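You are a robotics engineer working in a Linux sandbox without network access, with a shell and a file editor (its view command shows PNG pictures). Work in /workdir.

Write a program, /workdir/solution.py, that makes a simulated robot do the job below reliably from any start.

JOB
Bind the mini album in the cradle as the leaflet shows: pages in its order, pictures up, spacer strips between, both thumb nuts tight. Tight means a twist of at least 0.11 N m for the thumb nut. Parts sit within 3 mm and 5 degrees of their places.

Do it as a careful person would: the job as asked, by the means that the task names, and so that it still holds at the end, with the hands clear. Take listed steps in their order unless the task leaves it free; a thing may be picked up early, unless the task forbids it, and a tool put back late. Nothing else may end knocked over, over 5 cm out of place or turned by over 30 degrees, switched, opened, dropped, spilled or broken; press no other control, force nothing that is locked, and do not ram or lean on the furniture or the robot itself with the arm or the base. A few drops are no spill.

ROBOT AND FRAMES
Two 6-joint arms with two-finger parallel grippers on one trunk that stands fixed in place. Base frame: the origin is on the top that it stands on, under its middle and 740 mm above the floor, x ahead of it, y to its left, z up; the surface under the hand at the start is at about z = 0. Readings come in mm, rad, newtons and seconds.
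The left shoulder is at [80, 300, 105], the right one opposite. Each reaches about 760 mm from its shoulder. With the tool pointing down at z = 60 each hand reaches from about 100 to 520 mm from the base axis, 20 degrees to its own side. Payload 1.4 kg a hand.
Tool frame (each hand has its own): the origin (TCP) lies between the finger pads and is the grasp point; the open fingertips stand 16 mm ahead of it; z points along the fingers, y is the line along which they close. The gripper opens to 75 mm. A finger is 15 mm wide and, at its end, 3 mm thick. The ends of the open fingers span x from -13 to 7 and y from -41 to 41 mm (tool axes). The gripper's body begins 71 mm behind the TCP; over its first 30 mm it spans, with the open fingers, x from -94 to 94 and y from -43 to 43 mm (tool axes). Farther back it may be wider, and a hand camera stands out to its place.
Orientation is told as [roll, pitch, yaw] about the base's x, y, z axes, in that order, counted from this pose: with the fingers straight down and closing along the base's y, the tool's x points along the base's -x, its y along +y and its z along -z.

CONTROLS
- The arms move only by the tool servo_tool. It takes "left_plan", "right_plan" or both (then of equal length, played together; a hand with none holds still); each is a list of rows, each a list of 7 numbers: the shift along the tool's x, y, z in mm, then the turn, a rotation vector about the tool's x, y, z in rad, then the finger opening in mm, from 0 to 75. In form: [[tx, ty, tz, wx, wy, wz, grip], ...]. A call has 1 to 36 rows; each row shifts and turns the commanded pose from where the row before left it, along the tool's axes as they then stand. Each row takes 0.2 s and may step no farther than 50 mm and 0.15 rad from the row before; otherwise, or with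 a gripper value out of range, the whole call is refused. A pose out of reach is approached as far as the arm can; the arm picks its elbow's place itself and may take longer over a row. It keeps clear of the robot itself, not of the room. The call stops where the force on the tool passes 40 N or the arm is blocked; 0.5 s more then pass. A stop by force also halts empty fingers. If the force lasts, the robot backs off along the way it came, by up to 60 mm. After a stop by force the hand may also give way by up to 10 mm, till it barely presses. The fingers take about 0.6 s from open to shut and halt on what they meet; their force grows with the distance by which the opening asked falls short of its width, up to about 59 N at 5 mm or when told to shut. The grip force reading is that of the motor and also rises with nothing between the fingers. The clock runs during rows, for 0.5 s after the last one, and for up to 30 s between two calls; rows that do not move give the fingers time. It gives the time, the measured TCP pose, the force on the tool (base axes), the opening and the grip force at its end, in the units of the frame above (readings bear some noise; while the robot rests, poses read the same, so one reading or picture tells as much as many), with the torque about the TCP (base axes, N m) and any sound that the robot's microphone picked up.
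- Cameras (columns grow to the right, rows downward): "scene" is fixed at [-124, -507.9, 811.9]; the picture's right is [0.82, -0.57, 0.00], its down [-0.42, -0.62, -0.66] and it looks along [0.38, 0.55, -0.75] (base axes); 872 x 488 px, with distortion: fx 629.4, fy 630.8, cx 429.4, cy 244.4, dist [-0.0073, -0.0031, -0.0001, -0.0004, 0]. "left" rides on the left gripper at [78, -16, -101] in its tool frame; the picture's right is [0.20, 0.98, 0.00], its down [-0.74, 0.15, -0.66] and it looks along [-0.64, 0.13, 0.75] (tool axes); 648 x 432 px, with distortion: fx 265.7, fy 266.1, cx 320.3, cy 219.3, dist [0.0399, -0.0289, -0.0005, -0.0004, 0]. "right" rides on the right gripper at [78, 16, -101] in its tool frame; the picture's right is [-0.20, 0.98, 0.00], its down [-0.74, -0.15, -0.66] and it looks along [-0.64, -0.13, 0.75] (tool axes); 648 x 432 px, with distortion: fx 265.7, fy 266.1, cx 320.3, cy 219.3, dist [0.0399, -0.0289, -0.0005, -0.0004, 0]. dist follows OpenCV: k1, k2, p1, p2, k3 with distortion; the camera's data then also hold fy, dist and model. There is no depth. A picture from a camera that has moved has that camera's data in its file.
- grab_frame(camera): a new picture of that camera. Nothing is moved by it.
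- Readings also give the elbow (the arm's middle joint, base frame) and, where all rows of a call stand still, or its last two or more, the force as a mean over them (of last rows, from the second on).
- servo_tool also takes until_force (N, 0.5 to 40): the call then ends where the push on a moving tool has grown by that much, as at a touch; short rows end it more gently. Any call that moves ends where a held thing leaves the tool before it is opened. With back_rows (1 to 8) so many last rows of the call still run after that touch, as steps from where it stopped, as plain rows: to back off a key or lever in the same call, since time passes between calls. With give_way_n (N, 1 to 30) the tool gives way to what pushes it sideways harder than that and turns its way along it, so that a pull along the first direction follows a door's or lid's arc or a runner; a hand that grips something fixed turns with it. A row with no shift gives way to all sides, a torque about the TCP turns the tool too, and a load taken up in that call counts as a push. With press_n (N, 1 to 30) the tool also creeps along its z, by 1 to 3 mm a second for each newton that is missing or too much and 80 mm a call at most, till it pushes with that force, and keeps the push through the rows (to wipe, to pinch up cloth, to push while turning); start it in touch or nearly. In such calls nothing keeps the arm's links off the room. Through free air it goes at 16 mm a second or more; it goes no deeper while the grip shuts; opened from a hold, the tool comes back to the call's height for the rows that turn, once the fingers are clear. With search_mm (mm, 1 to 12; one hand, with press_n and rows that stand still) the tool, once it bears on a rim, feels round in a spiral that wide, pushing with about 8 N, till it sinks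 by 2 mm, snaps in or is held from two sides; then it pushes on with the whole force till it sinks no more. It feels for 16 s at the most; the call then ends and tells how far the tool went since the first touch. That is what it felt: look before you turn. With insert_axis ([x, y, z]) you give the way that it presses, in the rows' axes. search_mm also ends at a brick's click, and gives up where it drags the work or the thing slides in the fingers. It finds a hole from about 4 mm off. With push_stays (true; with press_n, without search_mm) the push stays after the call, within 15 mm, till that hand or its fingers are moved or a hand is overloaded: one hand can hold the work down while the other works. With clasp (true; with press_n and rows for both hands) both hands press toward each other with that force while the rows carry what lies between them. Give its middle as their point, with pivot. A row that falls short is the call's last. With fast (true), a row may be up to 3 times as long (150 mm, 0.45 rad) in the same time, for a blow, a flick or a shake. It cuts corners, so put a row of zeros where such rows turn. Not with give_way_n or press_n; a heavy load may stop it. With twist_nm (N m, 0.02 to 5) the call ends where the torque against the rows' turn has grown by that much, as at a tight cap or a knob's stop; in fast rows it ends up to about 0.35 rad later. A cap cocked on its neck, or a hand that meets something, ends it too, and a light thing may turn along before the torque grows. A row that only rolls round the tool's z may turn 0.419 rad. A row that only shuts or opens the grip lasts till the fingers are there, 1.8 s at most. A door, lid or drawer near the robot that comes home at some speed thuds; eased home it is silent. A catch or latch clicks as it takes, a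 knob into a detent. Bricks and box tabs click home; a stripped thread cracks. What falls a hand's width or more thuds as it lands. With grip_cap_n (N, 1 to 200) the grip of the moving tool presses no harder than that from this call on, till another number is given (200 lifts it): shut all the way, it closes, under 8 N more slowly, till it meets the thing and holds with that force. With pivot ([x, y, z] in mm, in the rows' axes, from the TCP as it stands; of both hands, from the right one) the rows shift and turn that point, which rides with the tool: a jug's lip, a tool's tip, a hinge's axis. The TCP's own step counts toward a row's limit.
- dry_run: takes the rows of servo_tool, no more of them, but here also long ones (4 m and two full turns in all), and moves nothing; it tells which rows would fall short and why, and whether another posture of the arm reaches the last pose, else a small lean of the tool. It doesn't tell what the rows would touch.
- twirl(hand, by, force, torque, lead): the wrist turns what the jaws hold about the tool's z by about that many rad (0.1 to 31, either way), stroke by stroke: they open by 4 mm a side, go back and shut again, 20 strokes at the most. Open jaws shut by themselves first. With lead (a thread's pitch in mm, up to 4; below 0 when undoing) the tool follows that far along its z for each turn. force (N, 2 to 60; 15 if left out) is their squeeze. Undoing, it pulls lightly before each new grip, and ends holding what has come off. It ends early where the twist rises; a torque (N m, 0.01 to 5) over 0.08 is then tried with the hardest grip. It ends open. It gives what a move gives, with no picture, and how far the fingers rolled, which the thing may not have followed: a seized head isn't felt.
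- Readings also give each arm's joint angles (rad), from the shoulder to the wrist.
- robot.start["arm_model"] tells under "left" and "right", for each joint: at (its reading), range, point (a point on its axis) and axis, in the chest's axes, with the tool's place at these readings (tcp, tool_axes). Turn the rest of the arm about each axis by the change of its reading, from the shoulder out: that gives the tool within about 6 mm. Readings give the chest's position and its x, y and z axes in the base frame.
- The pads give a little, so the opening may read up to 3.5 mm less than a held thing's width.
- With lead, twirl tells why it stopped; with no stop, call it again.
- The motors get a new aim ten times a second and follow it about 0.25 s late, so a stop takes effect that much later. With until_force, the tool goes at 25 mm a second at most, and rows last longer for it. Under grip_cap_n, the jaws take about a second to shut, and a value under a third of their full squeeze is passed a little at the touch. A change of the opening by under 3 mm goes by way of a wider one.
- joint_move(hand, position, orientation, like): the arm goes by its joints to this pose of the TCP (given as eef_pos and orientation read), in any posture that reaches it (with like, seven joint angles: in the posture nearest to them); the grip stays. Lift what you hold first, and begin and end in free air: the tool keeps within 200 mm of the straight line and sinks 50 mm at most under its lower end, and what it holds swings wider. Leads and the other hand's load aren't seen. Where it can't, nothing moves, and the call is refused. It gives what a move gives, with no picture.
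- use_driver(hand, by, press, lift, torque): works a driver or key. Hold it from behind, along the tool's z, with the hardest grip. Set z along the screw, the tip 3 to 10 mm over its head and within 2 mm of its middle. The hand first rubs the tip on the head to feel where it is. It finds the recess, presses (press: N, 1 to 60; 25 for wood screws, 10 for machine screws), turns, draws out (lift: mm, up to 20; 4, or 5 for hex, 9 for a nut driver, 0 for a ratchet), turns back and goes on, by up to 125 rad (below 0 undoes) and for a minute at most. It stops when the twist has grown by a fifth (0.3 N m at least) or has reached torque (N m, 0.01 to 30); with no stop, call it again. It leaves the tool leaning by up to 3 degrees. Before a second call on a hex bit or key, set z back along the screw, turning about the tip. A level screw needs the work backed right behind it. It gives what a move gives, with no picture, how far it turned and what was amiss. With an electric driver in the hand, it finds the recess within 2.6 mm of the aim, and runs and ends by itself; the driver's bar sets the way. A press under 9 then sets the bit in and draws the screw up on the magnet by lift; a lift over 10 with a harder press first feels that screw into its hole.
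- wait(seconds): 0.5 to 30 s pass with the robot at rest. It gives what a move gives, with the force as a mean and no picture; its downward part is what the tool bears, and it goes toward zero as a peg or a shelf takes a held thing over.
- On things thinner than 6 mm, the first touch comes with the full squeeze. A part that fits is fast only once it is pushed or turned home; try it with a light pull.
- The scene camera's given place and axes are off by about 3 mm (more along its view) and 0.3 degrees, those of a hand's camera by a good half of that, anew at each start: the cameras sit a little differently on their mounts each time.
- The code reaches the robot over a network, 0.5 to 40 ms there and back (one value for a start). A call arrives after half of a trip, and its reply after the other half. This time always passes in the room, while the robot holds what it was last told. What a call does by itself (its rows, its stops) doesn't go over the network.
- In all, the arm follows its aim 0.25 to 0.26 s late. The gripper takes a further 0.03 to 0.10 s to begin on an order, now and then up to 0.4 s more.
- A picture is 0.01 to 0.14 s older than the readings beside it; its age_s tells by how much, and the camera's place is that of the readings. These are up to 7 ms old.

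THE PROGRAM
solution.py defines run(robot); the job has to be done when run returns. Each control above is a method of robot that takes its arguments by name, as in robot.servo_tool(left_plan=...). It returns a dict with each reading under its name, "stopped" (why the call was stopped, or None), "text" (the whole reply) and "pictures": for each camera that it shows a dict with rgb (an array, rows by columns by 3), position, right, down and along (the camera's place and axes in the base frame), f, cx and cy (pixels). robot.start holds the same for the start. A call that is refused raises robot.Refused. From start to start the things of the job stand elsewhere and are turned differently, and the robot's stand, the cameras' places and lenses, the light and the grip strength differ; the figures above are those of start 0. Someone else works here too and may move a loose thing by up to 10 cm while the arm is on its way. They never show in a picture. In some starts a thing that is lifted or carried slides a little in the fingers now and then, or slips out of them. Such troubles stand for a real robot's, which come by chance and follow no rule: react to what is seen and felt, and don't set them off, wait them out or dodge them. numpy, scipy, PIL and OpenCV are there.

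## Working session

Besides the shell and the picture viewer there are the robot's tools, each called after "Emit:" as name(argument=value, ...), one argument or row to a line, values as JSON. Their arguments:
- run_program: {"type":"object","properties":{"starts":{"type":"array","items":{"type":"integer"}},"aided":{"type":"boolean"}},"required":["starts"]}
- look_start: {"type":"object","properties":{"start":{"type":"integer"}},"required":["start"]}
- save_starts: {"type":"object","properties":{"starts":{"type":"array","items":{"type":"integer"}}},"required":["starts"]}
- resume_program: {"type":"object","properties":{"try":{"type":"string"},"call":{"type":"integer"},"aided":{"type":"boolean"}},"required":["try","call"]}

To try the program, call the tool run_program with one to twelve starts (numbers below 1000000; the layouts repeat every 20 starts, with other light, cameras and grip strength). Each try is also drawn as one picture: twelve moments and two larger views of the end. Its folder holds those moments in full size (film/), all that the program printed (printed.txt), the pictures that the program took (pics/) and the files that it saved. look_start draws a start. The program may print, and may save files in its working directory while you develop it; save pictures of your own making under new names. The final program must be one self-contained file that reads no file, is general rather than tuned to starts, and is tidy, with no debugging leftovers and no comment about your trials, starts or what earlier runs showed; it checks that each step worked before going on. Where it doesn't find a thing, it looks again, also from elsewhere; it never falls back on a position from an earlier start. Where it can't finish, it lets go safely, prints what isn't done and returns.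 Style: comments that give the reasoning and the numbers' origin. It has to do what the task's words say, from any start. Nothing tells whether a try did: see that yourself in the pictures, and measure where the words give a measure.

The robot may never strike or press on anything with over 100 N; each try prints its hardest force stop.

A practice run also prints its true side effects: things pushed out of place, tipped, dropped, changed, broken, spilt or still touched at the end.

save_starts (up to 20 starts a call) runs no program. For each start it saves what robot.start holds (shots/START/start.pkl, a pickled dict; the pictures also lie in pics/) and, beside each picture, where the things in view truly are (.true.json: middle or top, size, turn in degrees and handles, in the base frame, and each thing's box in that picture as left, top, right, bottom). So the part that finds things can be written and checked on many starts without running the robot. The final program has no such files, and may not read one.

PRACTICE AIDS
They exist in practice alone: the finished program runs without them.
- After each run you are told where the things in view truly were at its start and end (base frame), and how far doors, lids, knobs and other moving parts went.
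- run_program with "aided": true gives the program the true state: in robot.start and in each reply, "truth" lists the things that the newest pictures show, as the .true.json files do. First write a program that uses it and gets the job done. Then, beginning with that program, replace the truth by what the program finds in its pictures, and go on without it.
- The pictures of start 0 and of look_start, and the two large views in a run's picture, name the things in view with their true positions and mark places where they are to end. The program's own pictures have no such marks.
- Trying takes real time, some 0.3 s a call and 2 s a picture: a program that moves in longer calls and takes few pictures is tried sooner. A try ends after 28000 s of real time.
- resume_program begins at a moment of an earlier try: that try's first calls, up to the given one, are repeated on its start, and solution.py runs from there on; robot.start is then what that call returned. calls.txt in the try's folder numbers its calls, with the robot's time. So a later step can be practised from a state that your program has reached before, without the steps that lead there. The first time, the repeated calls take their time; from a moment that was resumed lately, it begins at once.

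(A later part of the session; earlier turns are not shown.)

View /workdir/runs/035_start43/pics/000_scene.png

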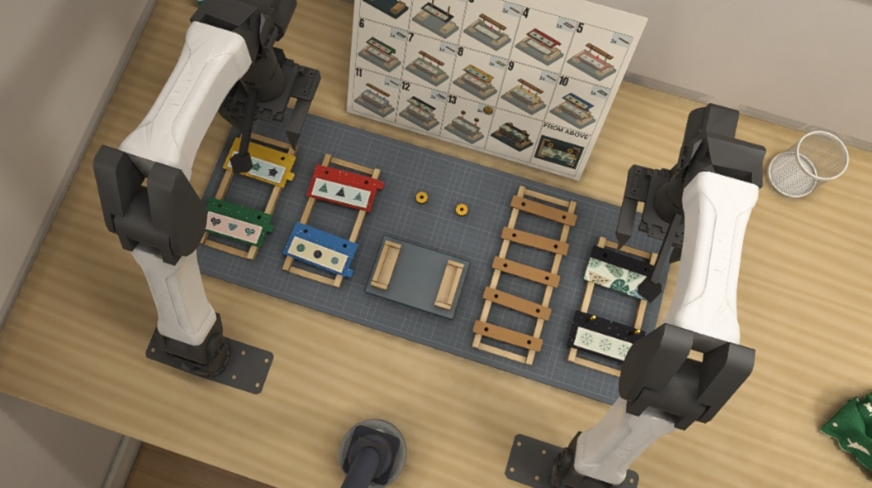

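```bash
cd /workdir; cat src/40_edges.py src/50_arm.py
```

```text
# ---------------------------------------------------------------------------
# Fitting a thing's edges to pictures
# ---------------------------------------------------------------------------
# An edge sample is one row: point (3), tangent (3), outward direction (3),
# polarity (+1 brighter outside, -1 darker outside, 0 either) and weight.

def segment(a, b, outward, polarity=0, weight=1.0, count=None):
    a, b = np.array(a, float), np.array(b, float)
    count = count or max(2, int(np.linalg.norm(b - a) / 2.5))
    points = a + (b - a) * ((np.arange(count) + 0.5) / count)[:, None]
    return np.c_[points, np.tile(np.r_[unit(b - a), outward, polarity, weight], (count, 1))]


def circle(x, y, z, radius, polarity=0, weight=1.0, count=20):
    angle = np.arange(count) * 2 * np.pi / count
    out = np.c_[np.cos(angle), np.sin(angle), np.zeros(count)]
    return np.c_[out * radius + (x, y, z), np.cross(UP, out), out, np.tile((polarity, weight), (count, 1))]


def rectangle(x0, x1, y0, y1, z, polarity=0, weight=1.0, corner=2.5):
    """The four sides, without the rounded corners."""
    return np.vstack([segment((x0 + corner, y0, z), (x1 - corner, y0, z), (0, -1, 0), polarity, weight),
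                      segment((x0 + corner, y1, z), (x1 - corner, y1, z), (0, 1, 0), polarity, weight),
                      segment((x0, y0 + corner, z), (x0, y1 - corner, z), (-1, 0, 0), polarity, weight),
                      segment((x1, y0 + corner, z), (x1, y1 - corner, z), (1, 0, 0), polarity, weight)])


def cone_sides(axis, low, high, eye):
    """The two outlines of a slim upright cone as seen from the eye; low and high are (height, radius)."""
    toward = np.r_[eye[:2] - axis, 0]
    graze = np.arccos(min(low[1] / np.linalg.norm(toward), 1.0))
    rows = []
    for side in (-1, 1):
        out = turn(UP * side * graze) @ unit(toward)
        rows.append(segment(*(out * radius + (*axis, z) for z, radius in (low, high)), out,
                            count=int((high[0] - low[0]) / 1.5)))
    return np.vstack(rows)


def facing(rows, eye):
    """Which samples have their outward side turned toward the eye."""
    return ((eye - rows[:, :3]) * rows[:, 6:9]).sum(1) > 0


def hidden(points, eye, boxes):
    """Which points lie behind any of the boxes (pose, low corner, high corner)."""
    result = np.zeros(len(points), bool)
    for pose, low, high in boxes:
        back = inverse(pose)
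        start, way = carry(back, points), carry(back, eye) - carry(back, points)
        way = np.where(np.abs(way) < 1e-9, 1e-9, way)
        a, b = (np.array(low) - start) / way, (np.array(high) - start) / way
        enter, leave = np.minimum(a, b).max(1), np.maximum(a, b).min(1)
        result |= (leave > np.maximum(enter, 0.002)) & (enter < 1)
    return result


def find_edges(view, rows, pose, reach):
    """Look across each sample for the nearest clear edge, within reach pixels.

    Gives the rows in view, their pixel normals, the found pixels and the edges' steepness.
    """
    points = carry(pose, rows[:, :3])
    uv = view.pixels(points)
    along = unit(view.pixels(points + 0.1 * rows[:, 3:6] @ pose[:3, :3].T) - uv)
    normal = np.c_[-along[:, 1], along[:, 0]]
    outward = view.pixels(points + 0.1 * rows[:, 6:9] @ pose[:3, :3].T) - uv
    normal *= np.where((normal * outward).sum(1) < 0, -1, 1)[:, None]
    keep = view.shows(uv, 4) & view.shows(uv + 2 * normal) & view.shows(uv - 2 * normal)
    rows, uv, normal = rows[keep], uv[keep], normal[keep]
    if not len(rows):
        return rows, normal, uv, np.zeros(0)
    steps = np.arange(-reach - 1, reach + 1.01, 0.5)
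    profile = view.colours(uv[:, None] + steps[:, None] * normal[:, None])
    slope = profile[:, 2:] - profile[:, :-2]
    steep = np.sqrt((slope ** 2).mean(2))
    steep[slope.sum(2) * rows[:, 9:10] < 0] = 0
    steps = steps[1:-1]
    peak = (steep[:, 1:-1] >= steep[:, :-2]) & (steep[:, 1:-1] > steep[:, 2:])
    merit = np.sqrt(steep[:, 1:-1]) * peak * np.exp(-0.5 * (steps[1:-1] / (0.7 * reach)) ** 2)
    best, index = merit.argmax(1) + 1, np.arange(len(rows))
    before, top, after = (steep[index, best + k] for k in (-1, 0, 1))
    offset = steps[best] + 0.25 * (before - after) / np.minimum(before - 2 * top + after, -1e-6)
    found = merit.max(1) > 0
    return rows, normal, uv + np.where(found, offset, 0)[:, None] * normal, top * found


Fit = namedtuple("Fit", "pose share count")  # share: of the samples in view, those that met an edge


def fit(edges, views, guess, leeway, boxes=(), reaches=(6, 4, 3, 2, 2)):
    """Move a thing from the guess until its edges, edges(eye), lie on those of the pictures.

    leeway: how far the guess may be off along and about the thing's own axes (6 numbers).
    """
    pose, leeway = guess.copy(), np.asarray(leeway, float)
    share = count = 0
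    for reach in reaches:
        matches = []
        for view in views:
            rows = edges(carry(inverse(pose), view.eye))
            rows = rows[~hidden(carry(pose, rows[:, :3]), view.eye, boxes)]
            match = find_edges(view, rows, pose, reach)
            if len(match[0]):
                matches.append((view, *match))
        if not matches:
            return Fit(pose, 0.0, 0)
        for scale in np.array([0.6, 0.4, 0.25]) * reach:
            off = inverse(guess) @ pose
            normal_matrix = np.diag(1 / leeway ** 2)
            gradient = np.r_[off[:3, 3], turn_vector(off[:3, :3])] / leeway ** 2
            met = count = 0
            for view, rows, normal, found, steep in matches:
                points = carry(pose, rows[:, :3])
                uv = view.pixels(points)
                error = ((uv - found) * normal).sum(1)
                slope = np.stack([((view.pixels(points + 0.05 * axis) - uv) * normal).sum(1) / 0.05
                                  for axis in pose[:3, :3].T], 1).clip(-20, 20)
                jacobian = np.c_[slope, np.cross(rows[:, :3], slope)]
                # An edge of 8 grey levels a pixel is found about as well as any; neighbouring
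                # samples share their errors, so each counts as good to only about a pixel.
                weight = rows[:, 10] * np.minimum(steep / 8, 1) ** 2 / (1 + (error / scale) ** 2) ** 2
                normal_matrix += (jacobian * weight[:, None]).T @ jacobian
                gradient += jacobian.T @ (weight * error)
                met += np.sum((np.abs(error) < 0.9) & (steep > 2.0))
                count += len(rows)
            step = -np.linalg.solve(normal_matrix, gradient)
            pose = pose @ frame(turn(step[3:]), step[:3])
            share = met / count
    return Fit(pose, share, count)


def fit_about(pivot, edges, views, guess, leeway, boxes=()):
    """Like fit(), with the leeway reckoned at another point of the thing."""
    offset = np.r_[pivot, np.zeros(8)]
    result = fit(lambda eye: edges(eye + pivot) - offset, views, guess @ shift(*pivot), leeway, boxes)
    return result._replace(pose=result.pose @ inverse(shift(*pivot)))
# ---------------------------------------------------------------------------
# The arms
# ---------------------------------------------------------------------------

WIDE_OPEN = 75.0
AT_LIMIT = 0.06   # rad that a joint should keep from its end, to leave room for corrections
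TOUCH = 8.0       # N; the joints' friction alone makes the vertical force read up to 4 N
FINGERTIP = 16.0  # the fingertips stand this far ahead of the TCP

# The fingers' outlines as the hand's camera sees them, measured in pictures: which finger (-1 on
# the camera's side), both ends (tool axes, y outward from the finger's inner face), outward direction.
FINGER_LINES = [(-1, (7.1, 2.7, 11.5), (7.4, 6.9, -13.0), (0, 1, 0)),
                (-1, (7.8, 9.6, -20.5), (7.8, 22.3, -51.0), (0, 1, 0)),
                (1, (8.0, 1.5, 11.5), (8.0, 6.0, -14.0), (0, 1, 0)),
                (1, (8.1, 8.7, -20.5), (8.2, 18.8, -45.0), (0, 1, 0)),
                (-1, (-9.4, -0.4, 9.5), (-52.9, 2.3, -38.5), (-1, 0, 0)),
                (1, (-9.4, -0.4, 9.5), (-52.9, 2.3, -38.5), (-1, 0, 0)),
                (1, (-2.0, 0.0, 15.1), (3.0, 0.0, 15.1), (0, 0, 1))]
FINGER_HULLS = [[(8, 0, 15), (8, 2.5, 15), (-6, 0, 15), (8, 9.5, -20), (8, 0, -20), (-36, 0, -20)],
                [(8, 9.5, -20), (8, 0, -20), (-36, 0, -20), (8, 27, -56), (10, 27, -70), (-75, 0, -62)]]


class Chain:
    """An arm's joints and links, as robot.start tells them."""

    TURNING = [0, 1, 3, 4, 5, 6]  # the third of the seven joints is fixed

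    def __init__(self, start, name):
        model = start["arm_model"][name]
        chest = frame(nearest_rotation(np.array(start["chest axes"]).T), start["chest position"])
        self.at = np.array(model["at"])[self.TURNING]
        self.low, self.high = (np.array(model["range"])[self.TURNING] + (0.02, -0.02)).T
        self.low[2] = 0.45  # with the elbow straighter than this, the arm is hard to steer
        self.points = carry(chest, model["point"])[self.TURNING]
        self.axes = unit(np.array(model["axis"])[self.TURNING] @ chest[:3, :3].T)
        self.tool = chest @ frame(nearest_rotation(np.array(model["tool_axes"]).T), model["tcp"])

    def pose(self, joints):
        """The tool's pose, and how it changes with each joint (6 x 6)."""
        pose, axes, points = np.eye(4), [], []
        for axis, point, angle in zip(self.axes, self.points, joints - self.at):
            axes.append(pose[:3, :3] @ axis)
            points.append(carry(pose, point))
            rotation = turn(axis * angle)
            pose = pose @ frame(rotation, point - rotation @ point)
        pose = pose @ self.tool
        return pose, np.c_[np.cross(axes, pose[:3, 3] - points), axes].T


class TrueChain:
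    """Where the tool truly is at given joint readings, learnt from the pictures of the mat.

    The unknowns: each joint's zero (6), the arm's foot's shift (3) and turn (3), and the sag of
    shoulder and elbow (2). Their usual values and spreads come from calibrating against the grid.
    """

    USUAL = np.r_[np.radians([0, 0.45, 0.3, 0, 0, 0]), 0, 0, 0, np.radians([0, -1.1, 0, 0.3, 0.3])]
    SPREAD = np.r_[np.radians([1, 1, 1, 5, 2, 3]), 20, 12, 6, np.radians([0.5, 0.6, 1, 0.3, 0.3])]
    SCATTER = np.array([0.6, 0.6, 0.6, 0.004, 0.004, 0.004])  # backlash that no model explains

    def __init__(self, chain):
        self.chain = chain
        self.errors = self.USUAL.copy()
        self.covariance = np.diag(self.SPREAD ** 2)
        self.rest = np.zeros(6)  # what the model left unexplained in the newest picture

    def model(self, joints):
        """The pose, and how it changes with the joints and with the unknowns."""
        levers = -self.chain.pose(joints)[1][2, 1:3] / 300
        joints = joints + self.errors[:6] + np.r_[0, self.errors[12:] * levers, 0, 0, 0]
        pose, by_joint = self.chain.pose(joints)
        foot, rotation = self.chain.points[0], turn(self.errors[9:12])
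        by_foot = np.eye(6)
        by_foot[:3, 3:] = np.cross(np.eye(3), pose[:3, 3] - foot).T
        pose = frame(rotation, foot - rotation @ foot + self.errors[6:9]) @ pose
        return pose, by_joint, np.c_[by_joint, by_foot, by_joint[:, 1:3] * levers]

    def pose(self, joints):
        return moved(self.model(joints)[0], self.rest)

    def doubt(self, joints):
        """By how many mm the predicted place may be off."""
        slope = self.model(joints)[2][:3]
        return 1 + np.sqrt(np.trace(slope @ self.covariance @ slope.T))

    def learn(self, sightings):
        """Fit the unknowns to pairs of joint readings and true poses, the newest last."""
        for _ in range(2 if len(sightings) > 8 else 4):
            normal_matrix = np.diag(1 / self.SPREAD ** 2)
            gradient = (self.USUAL - self.errors) / self.SPREAD ** 2
            for joints, seen in sightings:
                pose, _, slope = self.model(joints)
                slope = slope / self.SCATTER[:, None]
                normal_matrix += slope.T @ slope
                gradient += slope.T @ (difference(pose, seen) / self.SCATTER)
            self.covariance = np.linalg.inv(normal_matrix)
            self.errors = self.errors + self.covariance @ gradient
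        self.rest = difference(self.model(joints)[0], seen)

    def solve(self, goal, joints):
        """The readings near the given ones that put the tool there; at a joint's limit the turn gives way."""
        weight = np.array([1, 1, 1, 40, 40, 10])
        for _ in range(25):
            pose, slope, _ = self.model(joints)
            error = difference(moved(pose, self.rest), goal) * weight
            # The rows below the slope damp the step, which a nearly straight elbow would blow up.
            low, high = np.maximum(self.chain.low - joints, -0.25), np.minimum(self.chain.high - joints, 0.25)
            step = lsq_linear(np.vstack([slope * weight[:, None], 4 * np.eye(6)]), np.r_[error, np.zeros(6)],
                              (low, high), method="bvls").x
            joints = joints + step
            if np.abs(step).max() < 2e-4:
                break
        return joints

    def posture(self, goal, joints):
        """Like solve(), for a goal that may lie far off: first aim the shoulder and the wrist's roll."""
        joints, foot = joints.copy(), self.chain.points[0]
        now, then = (np.arctan2(*(pose[:3, 3] - foot)[1::-1]) for pose in (self.pose(joints), goal))
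        joints[0] += wrap(then - now) * np.sign(self.chain.axes[0, 2])
        pose, slope, _ = self.model(joints)
        roll = yaw_of(inverse(pose) @ goal) * np.sign(slope[3:, 5] @ pose[:3, 2])
        joints[5] = wrap(joints[5] + roll)
        return self.solve(goal, np.clip(joints, self.chain.low, self.chain.high))


class Arm:
    """One arm with its gripper and camera. All poses are true ones, not those that it reads."""

    def __init__(self, robot, name):
        self.robot, self.name = robot, name
        self.side = 1 if name == "left" else -1
        self.chain = Chain(robot.start, name)
        self.true = TrueChain(self.chain)
        self.reading = robot.start
        self.command = self.read_pose()  # the rows of servo_tool go on from the last commanded pose
        self.grip = WIDE_OPEN
        self.mat = None
        self.told_mount = inverse(self.command) @ View(robot.start["pictures"][name]).told
        self.mount = self.told_mount
        self.finger_views, self.sightings = [], []
        self.load = self.in_hand = None  # what it holds, and that thing's pose in the tool's frame
        self.load_share = 1.0            # how well the load's edges fitted in the last picture
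        self.taken_from = None           # where the load lay

    def read(self, what):
        return np.array(self.reading[f"{self.name}_{what}"], float)

    def read_pose(self):
        rotation = Rotation.from_euler("xyz", self.read("orientation")).as_matrix()
        return frame(rotation, self.read("eef_pos")) @ FINGERS_DOWN

    @property
    def joints(self):
        """The angles read in steps of 0.1 degrees, or 0.7 mm at the tool; the tool's pose reads finer."""
        joints = self.read("joint angles")[Chain.TURNING]
        pose, slope = self.chain.pose(joints)
        return joints + np.linalg.solve(slope, difference(pose, self.read_pose())).clip(-0.01, 0.01)

    @property
    def pose(self):
        return self.true.pose(self.joints)

    @property
    def opening(self):
        return float(self.read("opening"))

    @property
    def presses(self):
        """Whether something holds the tool up."""
        return self.read("contact_force")[2] > TOUCH

    def spans(self, thing):
        """Whether the shut fingers stand as far apart as the thing is wide; the pads give by up to 3.5 mm."""
        return thing.width - 4.5 < self.opening < thing.width + 1.5

    def bearing(self, pose):
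        """The direction in which a place lies from the arm's foot."""
        return np.arctan2(*(pose[:3, 3] - self.chain.points[0])[1::-1])

    def distance(self, pose):
        return np.linalg.norm((pose[:3, 3] - self.chain.points[0])[:2])

    def nearest(self, goal):
        """The pose that the tool would reach when sent to the goal."""
        return self.true.pose(self.true.posture(goal, self.joints))

    def strain(self, goal):
        """0 for a pose well within reach, AT_LIMIT where a joint is at its end, then plus the rad that it misses by.

        A nearly straight elbow counts as well, for small moves then turn the joints far.
        """
        joints = self.true.posture(goal, self.joints)
        error = difference(goal, self.true.pose(joints))
        margin = np.minimum(joints - self.chain.low, self.chain.high - joints).min()
        return (np.linalg.norm(error[3:]) + np.linalg.norm(error[:3]) / 100
                + max(0, AT_LIMIT - margin) + 0.15 * max(0, 0.9 - joints[2]))

    def meets_itself(self, *goals):
        """Close to the arm's foot, the gripper's wide body may meet it."""
        poses = [self.command, *self.route(goals, 40)[::-3][::-1]]
        rows = [[*(difference(a, b).reshape(2, 3) @ a[:3, :3]).ravel(), self.grip] for a, b in zip(poses, poses[1:])]
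        return "robot's body" in self.robot.dry_run(**{self.name + "_plan": np.array(rows).tolist()})["text"]

    # -- moving --

    def route(self, goals, pace):
        """Poses as the arm reads them, pace mm apart, that lead along straight lines through the goals."""
        path, joints = [], self.joints
        for goal in goals:
            end = self.true.posture(goal, joints)
            a, b = self.true.pose(joints)[:3, 3], self.true.pose(end)[:3, 3]
            swing = np.linalg.norm(self.true.model(joints)[1][3:] @ (end - joints))
            count = int(np.ceil(max(np.linalg.norm(b - a) / pace, swing / 0.11, 1)))
            for part in np.arange(1, count + 1) / count:
                between = np.clip(joints + part * (end - joints), self.chain.low, self.chain.high)
                between = self.true.solve(frame(self.true.pose(between)[:3, :3], a + part * (b - a)), between)
                path.append(self.chain.pose(between)[0])
            joints = end
        return path

    def go(self, *goals, pace=35.0, fine=False, **options):
        """Move through the goals, pace mm a row. Tells whether nothing stopped it.

        Friction holds the joints a little off their command. A fine move keeps that lag, so that
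        a small step is commanded as just that step.
        """
        path = self.route(goals, pace)
        lag = difference(self.chain.pose(self.joints)[0], self.command)
        shares = np.ones(len(path)) if fine else np.linspace(1, 0, len(path) + 1)[1:]
        done = self.play([moved(pose, lag * share) for pose, share in zip(path, shares)], **options)
        if done and not fine:
            # Part of the lag is lasting (sag, or a command that the robot has set back).
            self.command = moved(self.command, 0.3 * difference(self.command, self.read_pose()))
        return done

    def play(self, poses, **options):
        rows, most_turn = [], 0.44 if options.get("fast") else 0.145
        for pose in poses:
            change = difference(self.command, pose)
            count = int(max(np.linalg.norm(change[:3]) / 48, np.linalg.norm(change[3:]) / most_turn)) + 1
            for left in range(count, 0, -1):
                change = difference(self.command, pose).reshape(2, 3) @ self.command[:3, :3] / left
                step, swing = change[0].round(1), change[1].round(4)  # the robot rounds them so
                rows.append([*step, *swing, self.grip])
                self.command = self.command @ frame(turn(swing), step)
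        for first in range(0, len(rows), 36):
            plan = np.array(rows[first:first + 36]).tolist()
            self.reading = self.robot.servo_tool(**{self.name + "_plan": plan}, **options)
            if self.reading["stopped"]:
                break
        astray = difference(self.command, self.read_pose())
        if self.reading["stopped"] or np.linalg.norm(astray[:3]) > 8 or np.linalg.norm(astray[3:]) > 0.06:
            self.command = self.read_pose()  # as the robot does after a stop, or a row that fell short
        return not self.reading["stopped"] and np.linalg.norm(astray[:3]) < 20

    def swivel(self, start, axis, angle, pace, **options):
        """From the pose `start`, turn about the vertical through a point, pace rad a row. Tells whether nothing stopped it.

        The TCP lies beside the last joint's axis, so the whole arm takes part, and its errors would
        lead a plain roll some millimetres astray.
        """
        path, joints = [], self.joints
        for part in np.linspace(0, angle, int(abs(angle) / pace) + 2)[1:]:
            joints = self.true.solve(level(*axis, part) @ shift(*-axis) @ start, joints)
            path.append(self.chain.pose(joints)[0])
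        return self.play(path, **options)

    def set_grip(self, opening, **options):
        self.grip = float(np.clip(opening, 0, WIDE_OPEN))
        return self.play([self.command], **options)

    # -- seeing --

    def finger_frames(self, opening):
        """For each finger, how to take points from its table into the tool's frame."""
        sides = {finger: finger * self.side for finger in (-1, 1)}
        return {finger: frame(np.diag([1, y, 1]), (0, y * opening / 2, 0)) for finger, y in sides.items()}

    def calibrate_mount(self, view):
        """The camera sits up to 5 mm off its told place; the open fingers in its pictures show where."""
        view = copy(view)
        view.pose = self.told_mount
        self.finger_views.append(view)
        frames = self.finger_frames(WIDE_OPEN)
        rows = np.vstack([segment(*carry(frames[finger], (a, b)), frames[finger][:3, :3] @ out, 1)
                          for finger, a, b, out in FINGER_LINES])
        result = fit(lambda eye: rows, self.finger_views, np.eye(4), (2, 1.2, 2, 0.002, 0.002, 0.002),
                     reaches=(10, 7, 5, 3, 2, 2))
        self.mount = inverse(result.pose) @ self.told_mount

    def free_pixels(self, view):
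        """The mask of what the gripper leaves in view."""
        reach = max(45, self.opening / 2 + 27)
        hulls = [carry(place, hull) for place in self.finger_frames(self.opening).values() for hull in FINGER_HULLS]
        hulls.append([(x, y * reach, z) for x, z in ((10, -60), (-75, -60), (10, -90), (-75, -110)) for y in (-1, 1)])
        free = np.ones(view.rgb.shape[:2], np.uint8)
        for hull in hulls:
            local = carry(inverse(self.mount), hull)
            uv = local[:, :2] / local[:, 2:] * view.focal + view.centre
            cv2.fillConvexPoly(free, cv2.convexHull(np.round(uv).astype(np.int32)), 0)
        return cv2.erode(free, np.ones((7, 7), np.uint8))

    def look(self):
        """A new picture. If view.sure, the grid in it has told where the camera and the tool are."""
        view = View(self.robot.grab_frame(camera=self.name)["pictures"][self.name])
        if self.opening > WIDE_OPEN - 0.5 and len(self.finger_views) < 5:
            self.calibrate_mount(view)
        view.free = self.free_pixels(view)
        # Before anything is learnt, the place that the tool reads is the best guess.
        expected = self.pose if self.sightings else self.read_pose()
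        doubt = self.true.doubt(self.joints) if self.sightings else 12.0

        def guess(rotation):
            axes = expected[:3, :3] if rotation is None else rotation @ self.mount[:3, :3].T
            return frame(axes, expected[:3, 3]) @ self.mount

        camera = locate_camera(view, self.mat, guess, doubt)
        view.sure = camera is not None
        view.pose = camera if view.sure else guess(None)
        if view.sure:
            # Of several sightings in one posture only the newest counts.
            self.sightings = [old for old in self.sightings[-40:] if np.abs(old[0] - self.joints).max() > 0.15]
            self.sightings.append((self.joints, camera))
            self.true.learn([(joints, seen @ inverse(self.mount)) for joints, seen in self.sightings])
        return view
```

```bash
cd /workdir; cat src/60_things.py src/65_leaflet.py
```

```text
# ---------------------------------------------------------------------------
# The things of the job. Sizes are measured in pictures located by the grid.
# ---------------------------------------------------------------------------
# A thing's frame lies in the middle of its underside: x along its length, y toward its holes, z up.

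RAIL_TOP = 20.0      # the drying rests stand 12 mm high on the mat
POST_X, POST_Y = 35.0, 19.0
POST_TOP = 44.0      # above the post cover's underside

# Colours as log(red / green), log(blue / green) and log brightness, each relative to the mat's,
# which takes out the light and the camera's cast; then the spread of the hue and of the brightness.
COLOURS = {"red": (1.17, -0.24, -0.3, 0.25, 0.8), "yellow": (0.27, -1.25, 0.05, 0.25, 0.8),
           "green": (-0.59, -0.44, -0.55, 0.2, 0.8), "blue": (-0.5, 0.33, -0.1, 0.2, 0.8),
           "brown": (0.35, -0.49, 0.1, 0.08, 0.8), "wood": (0.22, -0.34, 0.25, 0.07, 0.8),
           "dark": (0.1, 0.02, -1.0, 0.08, 0.45), "pale": (0.02, -0.15, 0.5, 0.16, 0.35),
           "teal": (-0.17, -0.01, -0.35, 0.08, 0.6), "brass": (0.32, -1.1, -0.2, 0.28, 1.0)}


def likeness(colours, white, name):
    """From 0 to 1: how much like the named colour these are, where a grey thing has the colour white."""
    red, blue, bright, hue_spread, bright_spread = COLOURS[name]
    logs = np.log((colours.clip(0) + 5) / (white + 5))
    hue = np.hypot(logs[..., 0] - logs[..., 1] - red, logs[..., 2] - logs[..., 1] - blue) / hue_spread
    return np.exp(-0.5 * (hue ** 4 + ((logs.mean(-1) - bright) / bright_spread) ** 4))


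def post_edges(x, above, eye):
    """A post's outline above some height; its last 7 mm taper to a tip of 2 mm radius."""
    rows = [circle(x, POST_Y, POST_TOP, 2.0, count=12),
            cone_sides((x, POST_Y), (POST_TOP - 7, 2.95), (POST_TOP - 1, 2.15), eye)]
    if above < POST_TOP - 10:
        rows.append(cone_sides((x, POST_Y), (above + 1, 2.95), (POST_TOP - 7, 2.95), eye))
    return np.vstack(rows)


class Thing:
    name = "thing"
    period = 2 * np.pi                 # the turn after which it looks the same
    supports = (RAIL_TOP, MAT_TOP)     # heights at which it may lie
    holes = ((-POST_X, POST_Y, 0), (POST_X, POST_Y, 0))
    rim = POST_TOP                     # the height in the album at which it may catch on its way down
    play = 1.8                         # how far beside its place it may seem to be once it is past the rim
    least_count = 50                   # so many samples of its edges must be in view
    least_share = 0.62                 # with the right pose 75 to 99 % meet an edge, with a wrong one up to half
    least_held_share = 0.62
    slip = (3, 0.6, 3, 0.03, 0.08, 0.02)  # leeway in the fingers: it may slide and pivot between them
    tumble = (8, 8, 12, 0.35, 0.2, 0.15)  # leeway from where its colours lie, after a fall
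    half, thick, height = (0.0, 0.0), 0.0, 0.0
    faces = ()                         # seen from above: colour, x from, x to, y from, y to
    bulges = ()                        # boxes (low corner, high corner) that may hide its own edges

    def __init__(self):
        self.pose = None
        self.misses = 0  # attempts at it that went wrong
        self.seat = shift(y=POST_Y - self.holes[0][1])  # its place in the album's frame, but for the height

    @property
    def face_height(self):
        return self.thick

    @property
    def leads(self):
        """The points of its underside that must get past the rim."""
        return self.holes

    @property
    def width(self):
        return 2 * self.half[1]

    def outline(self, eye):
        raise NotImplementedError

    def edges(self, eye):
        rows = self.outline(eye)
        return rows[~hidden(rows[:, :3], eye, [(np.eye(4), *box) for box in self.bulges])]

    def board(self):
        return rectangle(-self.half[0], self.half[0], -self.half[1], self.half[1], self.thick)

    def hole_rims(self):
        return np.vstack([circle(x, y, self.thick, 3.45, count=16) for x, y, _ in self.holes])

    def pattern(self, x, y):
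        """For each of its colours, weights of these points: positive where it belongs, negative up to 6 mm round it."""
        near = (np.abs(x) < self.half[0] + 6) & (np.abs(y) < self.half[1] + 6)
        wanted = {face[0]: np.zeros(x.shape, bool) for face in self.faces if face[0]}
        for colour, x0, x1, y0, y1 in self.faces:
            for name in wanted:
                wanted[name][(x > x0) & (x < x1) & (y > y0) & (y < y1)] = name == colour
        return {name: np.float32((inside / inside.sum() - (near & ~inside) / (near & ~inside).sum()) / len(wanted))
                for name, inside in wanted.items()}

    def is_shown_by(self, result):
        return result.share > self.least_share and result.count >= self.least_count

    def covers(self, pose):
        return self.pose is not None and np.all(np.abs((inverse(self.pose) @ pose)[:2, 3]) < self.half)

    def boxes(self, pose):
        """What it hides of other things, with a margin for the blur of its own edges."""
        half = np.array(self.half) + 0.8
        return [(pose, (*-half, 0), (*half, self.thick)), *((pose, *box) for box in self.bulges)]


class Page(Thing):
    half, thick, height = (55.0, 29.0), 2.4, 6.0
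    bulges = (((-46.8, -24.8, 2.4), (46.8, 3.8, 5.9)),)  # the picture stands proud of the page

    def __init__(self, colour):
        super().__init__()
        self.colour, self.name = colour, f"{colour} page"
        self.faces = ((colour, -55, 55, -29, 29), (None, -47, 47, -25, 4))

    def outline(self, eye):
        return np.vstack([self.board(), self.hole_rims(), rectangle(-47, 47, -25, 4, self.height, -1)])


class Strip(Thing):
    name, period = "spacer strip", np.pi
    holes = ((-POST_X, 0, 0), (POST_X, 0, 0))
    half, thick, height = (55.0, 10.0), 4.0, 4.0
    faces = (("brown", -55, 55, -10, 10),)

    def outline(self, eye):
        return np.vstack([self.board(), self.hole_rims()])


class PostCover(Thing):
    name = "post cover"
    half, thick, height = (57.0, 30.0), 3.0, POST_TOP
    rim, leads = 6.0, ((-57, 0, 0), (57, 0, 0))  # its ends go between the cradle's walls
    faces = (("dark", -57, 57, -30, 30), ("pale", -47, 47, -25, 4))
    bulges = (((-46.8, -24.8, 3.0), (46.8, 3.8, 6.5)),)

    def outline(self, eye):
        return np.vstack([self.board(), rectangle(-47, 47, -25, 4, 6.6, -1),
                          *(post_edges(x, self.thick, eye) for x in (-POST_X, POST_X))])


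class PatternedCover(Thing):
    name = "patterned cover"
    half, thick, height = (57.0, 30.0), 3.0, 3.0
    faces = (("dark", -57, 57, 8, 30), ("pale", -57, 57, -30, 8))

    def outline(self, eye):
        """Its sides are as dark as its spine, so along the spine's near sides it is the lower edge that shows."""
        board = self.board()
        board[facing(board, eye) & (board[:, 1] > 8), 2] = 0.4
        return np.vstack([board, self.hole_rims(), segment((-55, 8.1, 3), (55, 8.1, 3), (0, 1, 0), -1)])


class Nut(Thing):
    """A knurled head, 20 mm across and 8 mm high, on a narrow collar."""

    name, period, supports = "thumb nut", 0.0, (MAT_TOP,)
    holes = ((0, 0, 0),)
    half, thick, height = (10.0, 10.0), 12.0, 12.0
    # Its thread takes hold at the first touch of the post's tip. Lifted from there it would lift the
    # album, so that it counts as being on with a wide margin.
    rim, play = POST_TOP + 3, 3.0
    # It mirrors the dark gripper, so that much of its outline fades against the dark spine.
    least_count, least_share, least_held_share = 20, 0.5, 0.25
    slip = (0.02, 0.3, 3, 0.002, 0.002, 0.002)  # it is too small to show its distance, and slides only downward
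    tumble = (5, 5, 12, 0.002, 0.002, 0.002)
    faces = (("brass", -9, 9, -9, 9),)
    views = ()  # the newest pictures of it on its post

    def outline(self, eye):
        """Its silhouette and hole. The near top edge is left out: its bevel glints now light, now dark."""
        top, foot = circle(0, 0, 11.7, 9.9, count=48), circle(0, 0, 3.7, 9.75, count=48)
        return np.vstack([top[~facing(top, eye)], foot[facing(foot, eye)], circle(0, 0, 12, 3.05, count=8),
                          cone_sides((0, 0), (4, 9.85), (11.5, 9.85), eye)])


class Cradle(Thing):
    name, period, supports = "cradle", np.pi, (MAT_TOP,)
    half, thick, height = (74.5, 50.8), 10.0, 30.0
    face_height = 22.0
    ledge = 24.0  # the post cover rests this high, between two wooden blocks with walls round it
    faces = (("teal", -75, 75, -50, 50), ("wood", -66, -40, -38, 38), ("wood", 40, 66, -38, 38))
    bulges = tuple((np.minimum(*corners) + 0.2, np.maximum(*corners) - 0.2)
                   for low, high in (((40, -38, 10), (65.5, 38, ledge)), ((57.7, -38, 10), (65.5, 38, 29)),
                                     ((40, 32, 10), (65.5, 38, 29)), ((40, -38, 10), (65.5, -32, 29)))
                   for corners in (np.array([low, high]), np.array([low, high]) * (-1, 1, 1)))

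    def outline(self, eye):
        """The edges of base and walls; their bevels make the walls look half a millimetre lower."""
        rows = [rectangle(-self.half[0], self.half[0], -self.half[1], self.half[1], 10, weight=0.1)]
        for end in (-1, 1):
            rows += [segment((65.6 * end, -36, 29.4), (65.6 * end, 36, 29.4), (end, 0, 0)),
                     segment((57.6 * end, -30, 29.4), (57.6 * end, 30, 29.4), (-end, 0, 0)),
                     segment((39.8 * end, -30, self.ledge), (39.8 * end, 30, self.ledge), (-end, 0, 0))]
            for side in (-1, 1):
                rows += [segment((41 * end, 38 * side, 29.6), (65 * end, 38 * side, 29.6), (0, side, 0)),
                         segment((41 * end, 32 * side, 29.6), (57 * end, 32 * side, 29.6), (0, -side, 0))]
        return np.vstack(rows)


class Album:
    """The post cover with what is stacked on it so far, in the post cover's frame."""

    def __init__(self):
        self.pose = None
        self.parts = []
        self.nuts = []  # those that are tight

    @property
    def thick(self):
        return sum(part.thick for part in self.parts)

    @property
    def free_posts(self):
        return [x for x in (-POST_X, POST_X) if all(nut.seat[0, 3] != x for nut in self.nuts)]

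    def place_of(self, part, height):
        return self.pose @ raised(part.seat, height)

    def spears(self, part):
        """Whether a post stands in one of the part's holes."""
        x, y, z = carry(inverse(self.pose) @ part.pose, part.holes).T
        return bool(self.parts) and np.any((np.hypot(np.abs(x) - POST_X, y - POST_Y) < 4) & (z < POST_TOP))

    def misfit(self, part, height):
        """How far the part's leads lie beside their places at the most, and how high each is above that height."""
        errors = carry(part.pose, part.leads) - carry(self.place_of(part, height), part.leads)
        return np.linalg.norm(errors[:, :2], axis=1).max(), errors[:, 2]

    def marks(self, eye):
        """The outlines of the posts, or of the nuts on them."""
        rows = [post_edges(x, self.thick, eye) for x in self.free_posts]
        for nut in self.nuts:
            place = np.r_[nut.seat[:2, 3], self.thick]
            rows.append(nut.edges(eye - place) + np.r_[place, np.zeros(8)])
        return np.vstack(rows)


def colour_maps(names, views, plane, half_x, half_y, cell):
    """For each colour, a map of it on the plane from all views; steep looks count most."""
    sums, total = dict.fromkeys(names, 0.0), 1e-6
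    for view in views:
        colours, seen, points = view.plan(plane, half_x, half_y, cell)
        weight = seen * (unit(view.eye - points) @ plane[:3, 2]).clip(0) ** 8
        total = total + weight
        for name in names:
            sums[name] = sums[name] + weight * likeness(colours, view.mat_colour, name)
    return {name: (sums[name] / total).astype(np.float32) for name in names}, points


def colour_matches(thing, views, plane):
    """Scores and poses on the plane, best first, at which the colours lie as on the thing's face."""
    cell = 2.0
    steps = int(np.hypot(*thing.half) / cell + 6)
    x, y = np.mgrid[-steps:steps + 1, -steps:steps + 1] * cell
    maps, points = colour_maps(thing.pattern(x, y), views, plane, *(MAT_HALF + 40), cell)
    yaws = np.arange(0, max(thing.period, 0.01), np.radians(4))
    scores = np.zeros((len(yaws), *points.shape[:2]), np.float32)
    for score, yaw in zip(scores, yaws):
        pattern = thing.pattern(np.cos(yaw) * x + np.sin(yaw) * y, np.cos(yaw) * y - np.sin(yaw) * x)
        for name, weights in pattern.items():
            score += cv2.filter2D(maps[name], -1, weights, borderType=cv2.BORDER_CONSTANT)
    best = scores.max(0)
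    peaks = np.argwhere((best == ndimage.maximum_filter(best, 13)) & (best > 0.25))
    return [(best[i, j], level(*points[i, j], yaw_of(plane) + yaws[scores[:, i, j].argmax()]))
            for i, j in sorted(peaks, key=lambda p: -best[p[0], p[1]])[:8]]


def colour_fit(thing, views, guess):
    """The pose of the thing's face, at any height and tilt, that suits the colours best (a cross-entropy search)."""
    x, y = np.meshgrid(*(np.linspace(-half - 5.5, half + 5.5, int(half / 3) + 12) for half in thing.half))
    face, pattern = np.c_[x.ravel(), y.ravel(), np.zeros(x.size)], thing.pattern(x.ravel(), y.ravel())
    maps = [(view, np.float32(likeness(view.soft, view.mat_colour, name) * view.free), weights)
            for view in views for name, weights in pattern.items()]
    mean, spread, random = np.zeros(6), np.array(thing.tumble), np.random.default_rng(0)
    for _ in range(16):
        trials = mean + spread * random.standard_normal((160, 6))
        points = np.array([carry(guess @ frame(turn(trial[3:]), trial[:3]), face) for trial in trials])
        scores = sum(cv2.remap(likes, np.float32(view.pixels(points)), None, cv2.INTER_LINEAR) @ weights
                     for view, likes, weights in maps)
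        best = trials[np.argsort(-scores)[:16]]
        mean, spread = best.mean(0), (spread + best.std(0)) / 2
    return guess @ frame(turn(mean[3:]), mean[:3])


LYING = (4, 4, 0.2, 0.003, 0.003, 0.06)  # leeway of a thing that lies flat at a known height


def fit_around(thing, views, guess, leeway, boxes=(), enough=0.75):
    """Like fit(), but if too few samples meet an edge, try again from all round the guess.

    A fit finds its way from some 2 mm off, so only the directions with more leeway need new starts.
    """
    best = fit(thing.edges, views, guess, leeway, boxes)
    if best.share < enough:
        levers = (1, 1, 1, thing.half[1], thing.half[0], 0)
        for start in product(*((-1.25 * free, 0, 1.25 * free) if free * lever > 2 else (0,)
                               for free, lever in zip(leeway, levers))):
            if any(start):
                result = fit(thing.edges, views, guess @ frame(turn(start[3:]), start[:3]), leeway, boxes)
                if result.share > best.share + 0.02 and result.count >= thing.least_count:
                    best = result
    return best


def nearest_views(views, pose, count=3):
    return sorted(views, key=lambda view: np.linalg.norm(view.eye - pose[:3, 3]))[:count]


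def fit_freely(thing, views, guess):
    """Like fit(), for a thing that may lie aslant at any height; that takes pictures from several sides."""
    return fit(thing.edges, views, guess, np.array(thing.tumble) / 3, reaches=(8, 6, 4, 3, 2, 2))


def search(thing, views, mat, support, taken=()):
    """The poses, best first, where colours and edges fit the thing lying at that height, clear of those taken."""
    found = []
    for score, pose in colour_matches(thing, views, raised(mat, support + thing.face_height - MAT_TOP)):
        if not any(other.covers(pose) for other in taken):
            near = nearest_views(views, pose)
            result = fit_around(thing, near, raised(pose, -thing.face_height), LYING)
            if thing.is_shown_by(result):
                aslant = fit_freely(thing, near, result.pose)
                note('search', thing.name, result.share, aslant.share, difference(result.pose, aslant.pose))
                found.append((score + result.share, (aslant if aslant.share > result.share + 0.12 else result).pose))
    return [pose for _, pose in sorted(found, key=lambda pair: -pair[0])]


def search_fallen(thing, views, mat, others):
    """The best pose of a thing that may have fallen onto anything, apart from the others of its kind."""
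    def is_new(pose):
        return all(np.linalg.norm((pose - other.pose)[:2, 3]) > 6 for other in others if other.pose is not None)

    found = []
    for height in (15, 35, 60):  # about on the rests, on the cradle, on the album
        matches = [face for _, face in colour_matches(thing, views, raised(mat, height)) if is_new(face)]
        for face in matches[:3]:
            near = nearest_views(views, face, 5)
            result = fit_freely(thing, near, colour_fit(thing, near, face) @ shift(z=-thing.face_height))
            # Steeper than 50 degrees, the gripper's body would meet the table before the fingers met the thing.
            if thing.is_shown_by(result) and is_new(result.pose) and tilt_of(result.pose) < 0.9:
                found.append(result)
    return max(found, key=lambda result: result.share).pose if found else None
# ---------------------------------------------------------------------------
# The leaflet
# ---------------------------------------------------------------------------

PAGE_COLOURS = ("red", "yellow", "green", "blue")
# The steps stand five to a row, 78 mm apart, in rows 82 mm apart. Steps 4, 6, 8 and 10 add a page.
PAGE_STEPS = [(-82 * ((step - 1) // 5), -78 * ((step - 1) % 5)) for step in (4, 6, 8, 10)]


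def page_order(views, mat):
    """The pages' colours in the order of the leaflet's steps, or None if they are not plain.

    A step draws its new part in full colour over the faded earlier ones: a page shows as a bar
    of about 40 x 5 mm that sinks a little to the right, with blank paper above it.
    """
    # The sheet stands some 25 mm behind the mat and leans back by 25 degrees; x runs up it, y to the left.
    sheet = mat @ frame(turn((0, np.radians(-65), 0)), (MAT_HALF[0] + 25, 0, -MAT_TOP)) @ shift(170)
    up, left = np.mgrid[-14:15, -20:21]
    bar, above = (np.abs(up - 0.15 * left - height) < 2.5 for height in (0, 9))
    strength = {name: np.zeros((301, 601)) for name in PAGE_COLOURS}
    for view in views:
        colours, seen, _ = view.plan(sheet, 150, 300, 1.0)
        if not seen.any():
            continue
        logs = np.log(colours.clip(0) / np.median(colours[seen], axis=0) + 0.15)
        hue = np.stack([logs[..., 0] - logs[..., 1], logs[..., 2] - logs[..., 1]], -1)
        blank = cv2.filter2D(np.exp(logs.mean(-1)).clip(0, 0.9) / 0.9, -1, above / above.sum()) ** 3
        for name in PAGE_COLOURS:
            way = unit(np.array(COLOURS[name][:2]))
            pure = (hue @ way - 1.5 * np.abs(hue @ (way[1], -way[0]))).clip(0, 0.6) * seen
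            bars = ndimage.maximum_filter(cv2.filter2D(pure, -1, bar / bar.sum()) * blank, 15)
            strength[name] = np.maximum(strength[name], bars)
    # An order is as good as its weakest page, wherever the sheet's steps are laid on the pictures.
    offsets = np.array(PAGE_STEPS) - PAGE_STEPS[2]
    shifted = {(name, k): ndimage.shift(strength[name], -offset, order=0)
               for name in PAGE_COLOURS for k, offset in enumerate(offsets)}
    (second, _), (best, order) = sorted((np.min([shifted[name, k] for k, name in enumerate(order)], 0).max(), order)
                                        for order in permutations(PAGE_COLOURS))[-2:]
    return order if best > max(0.05, 2 * second) else None
```

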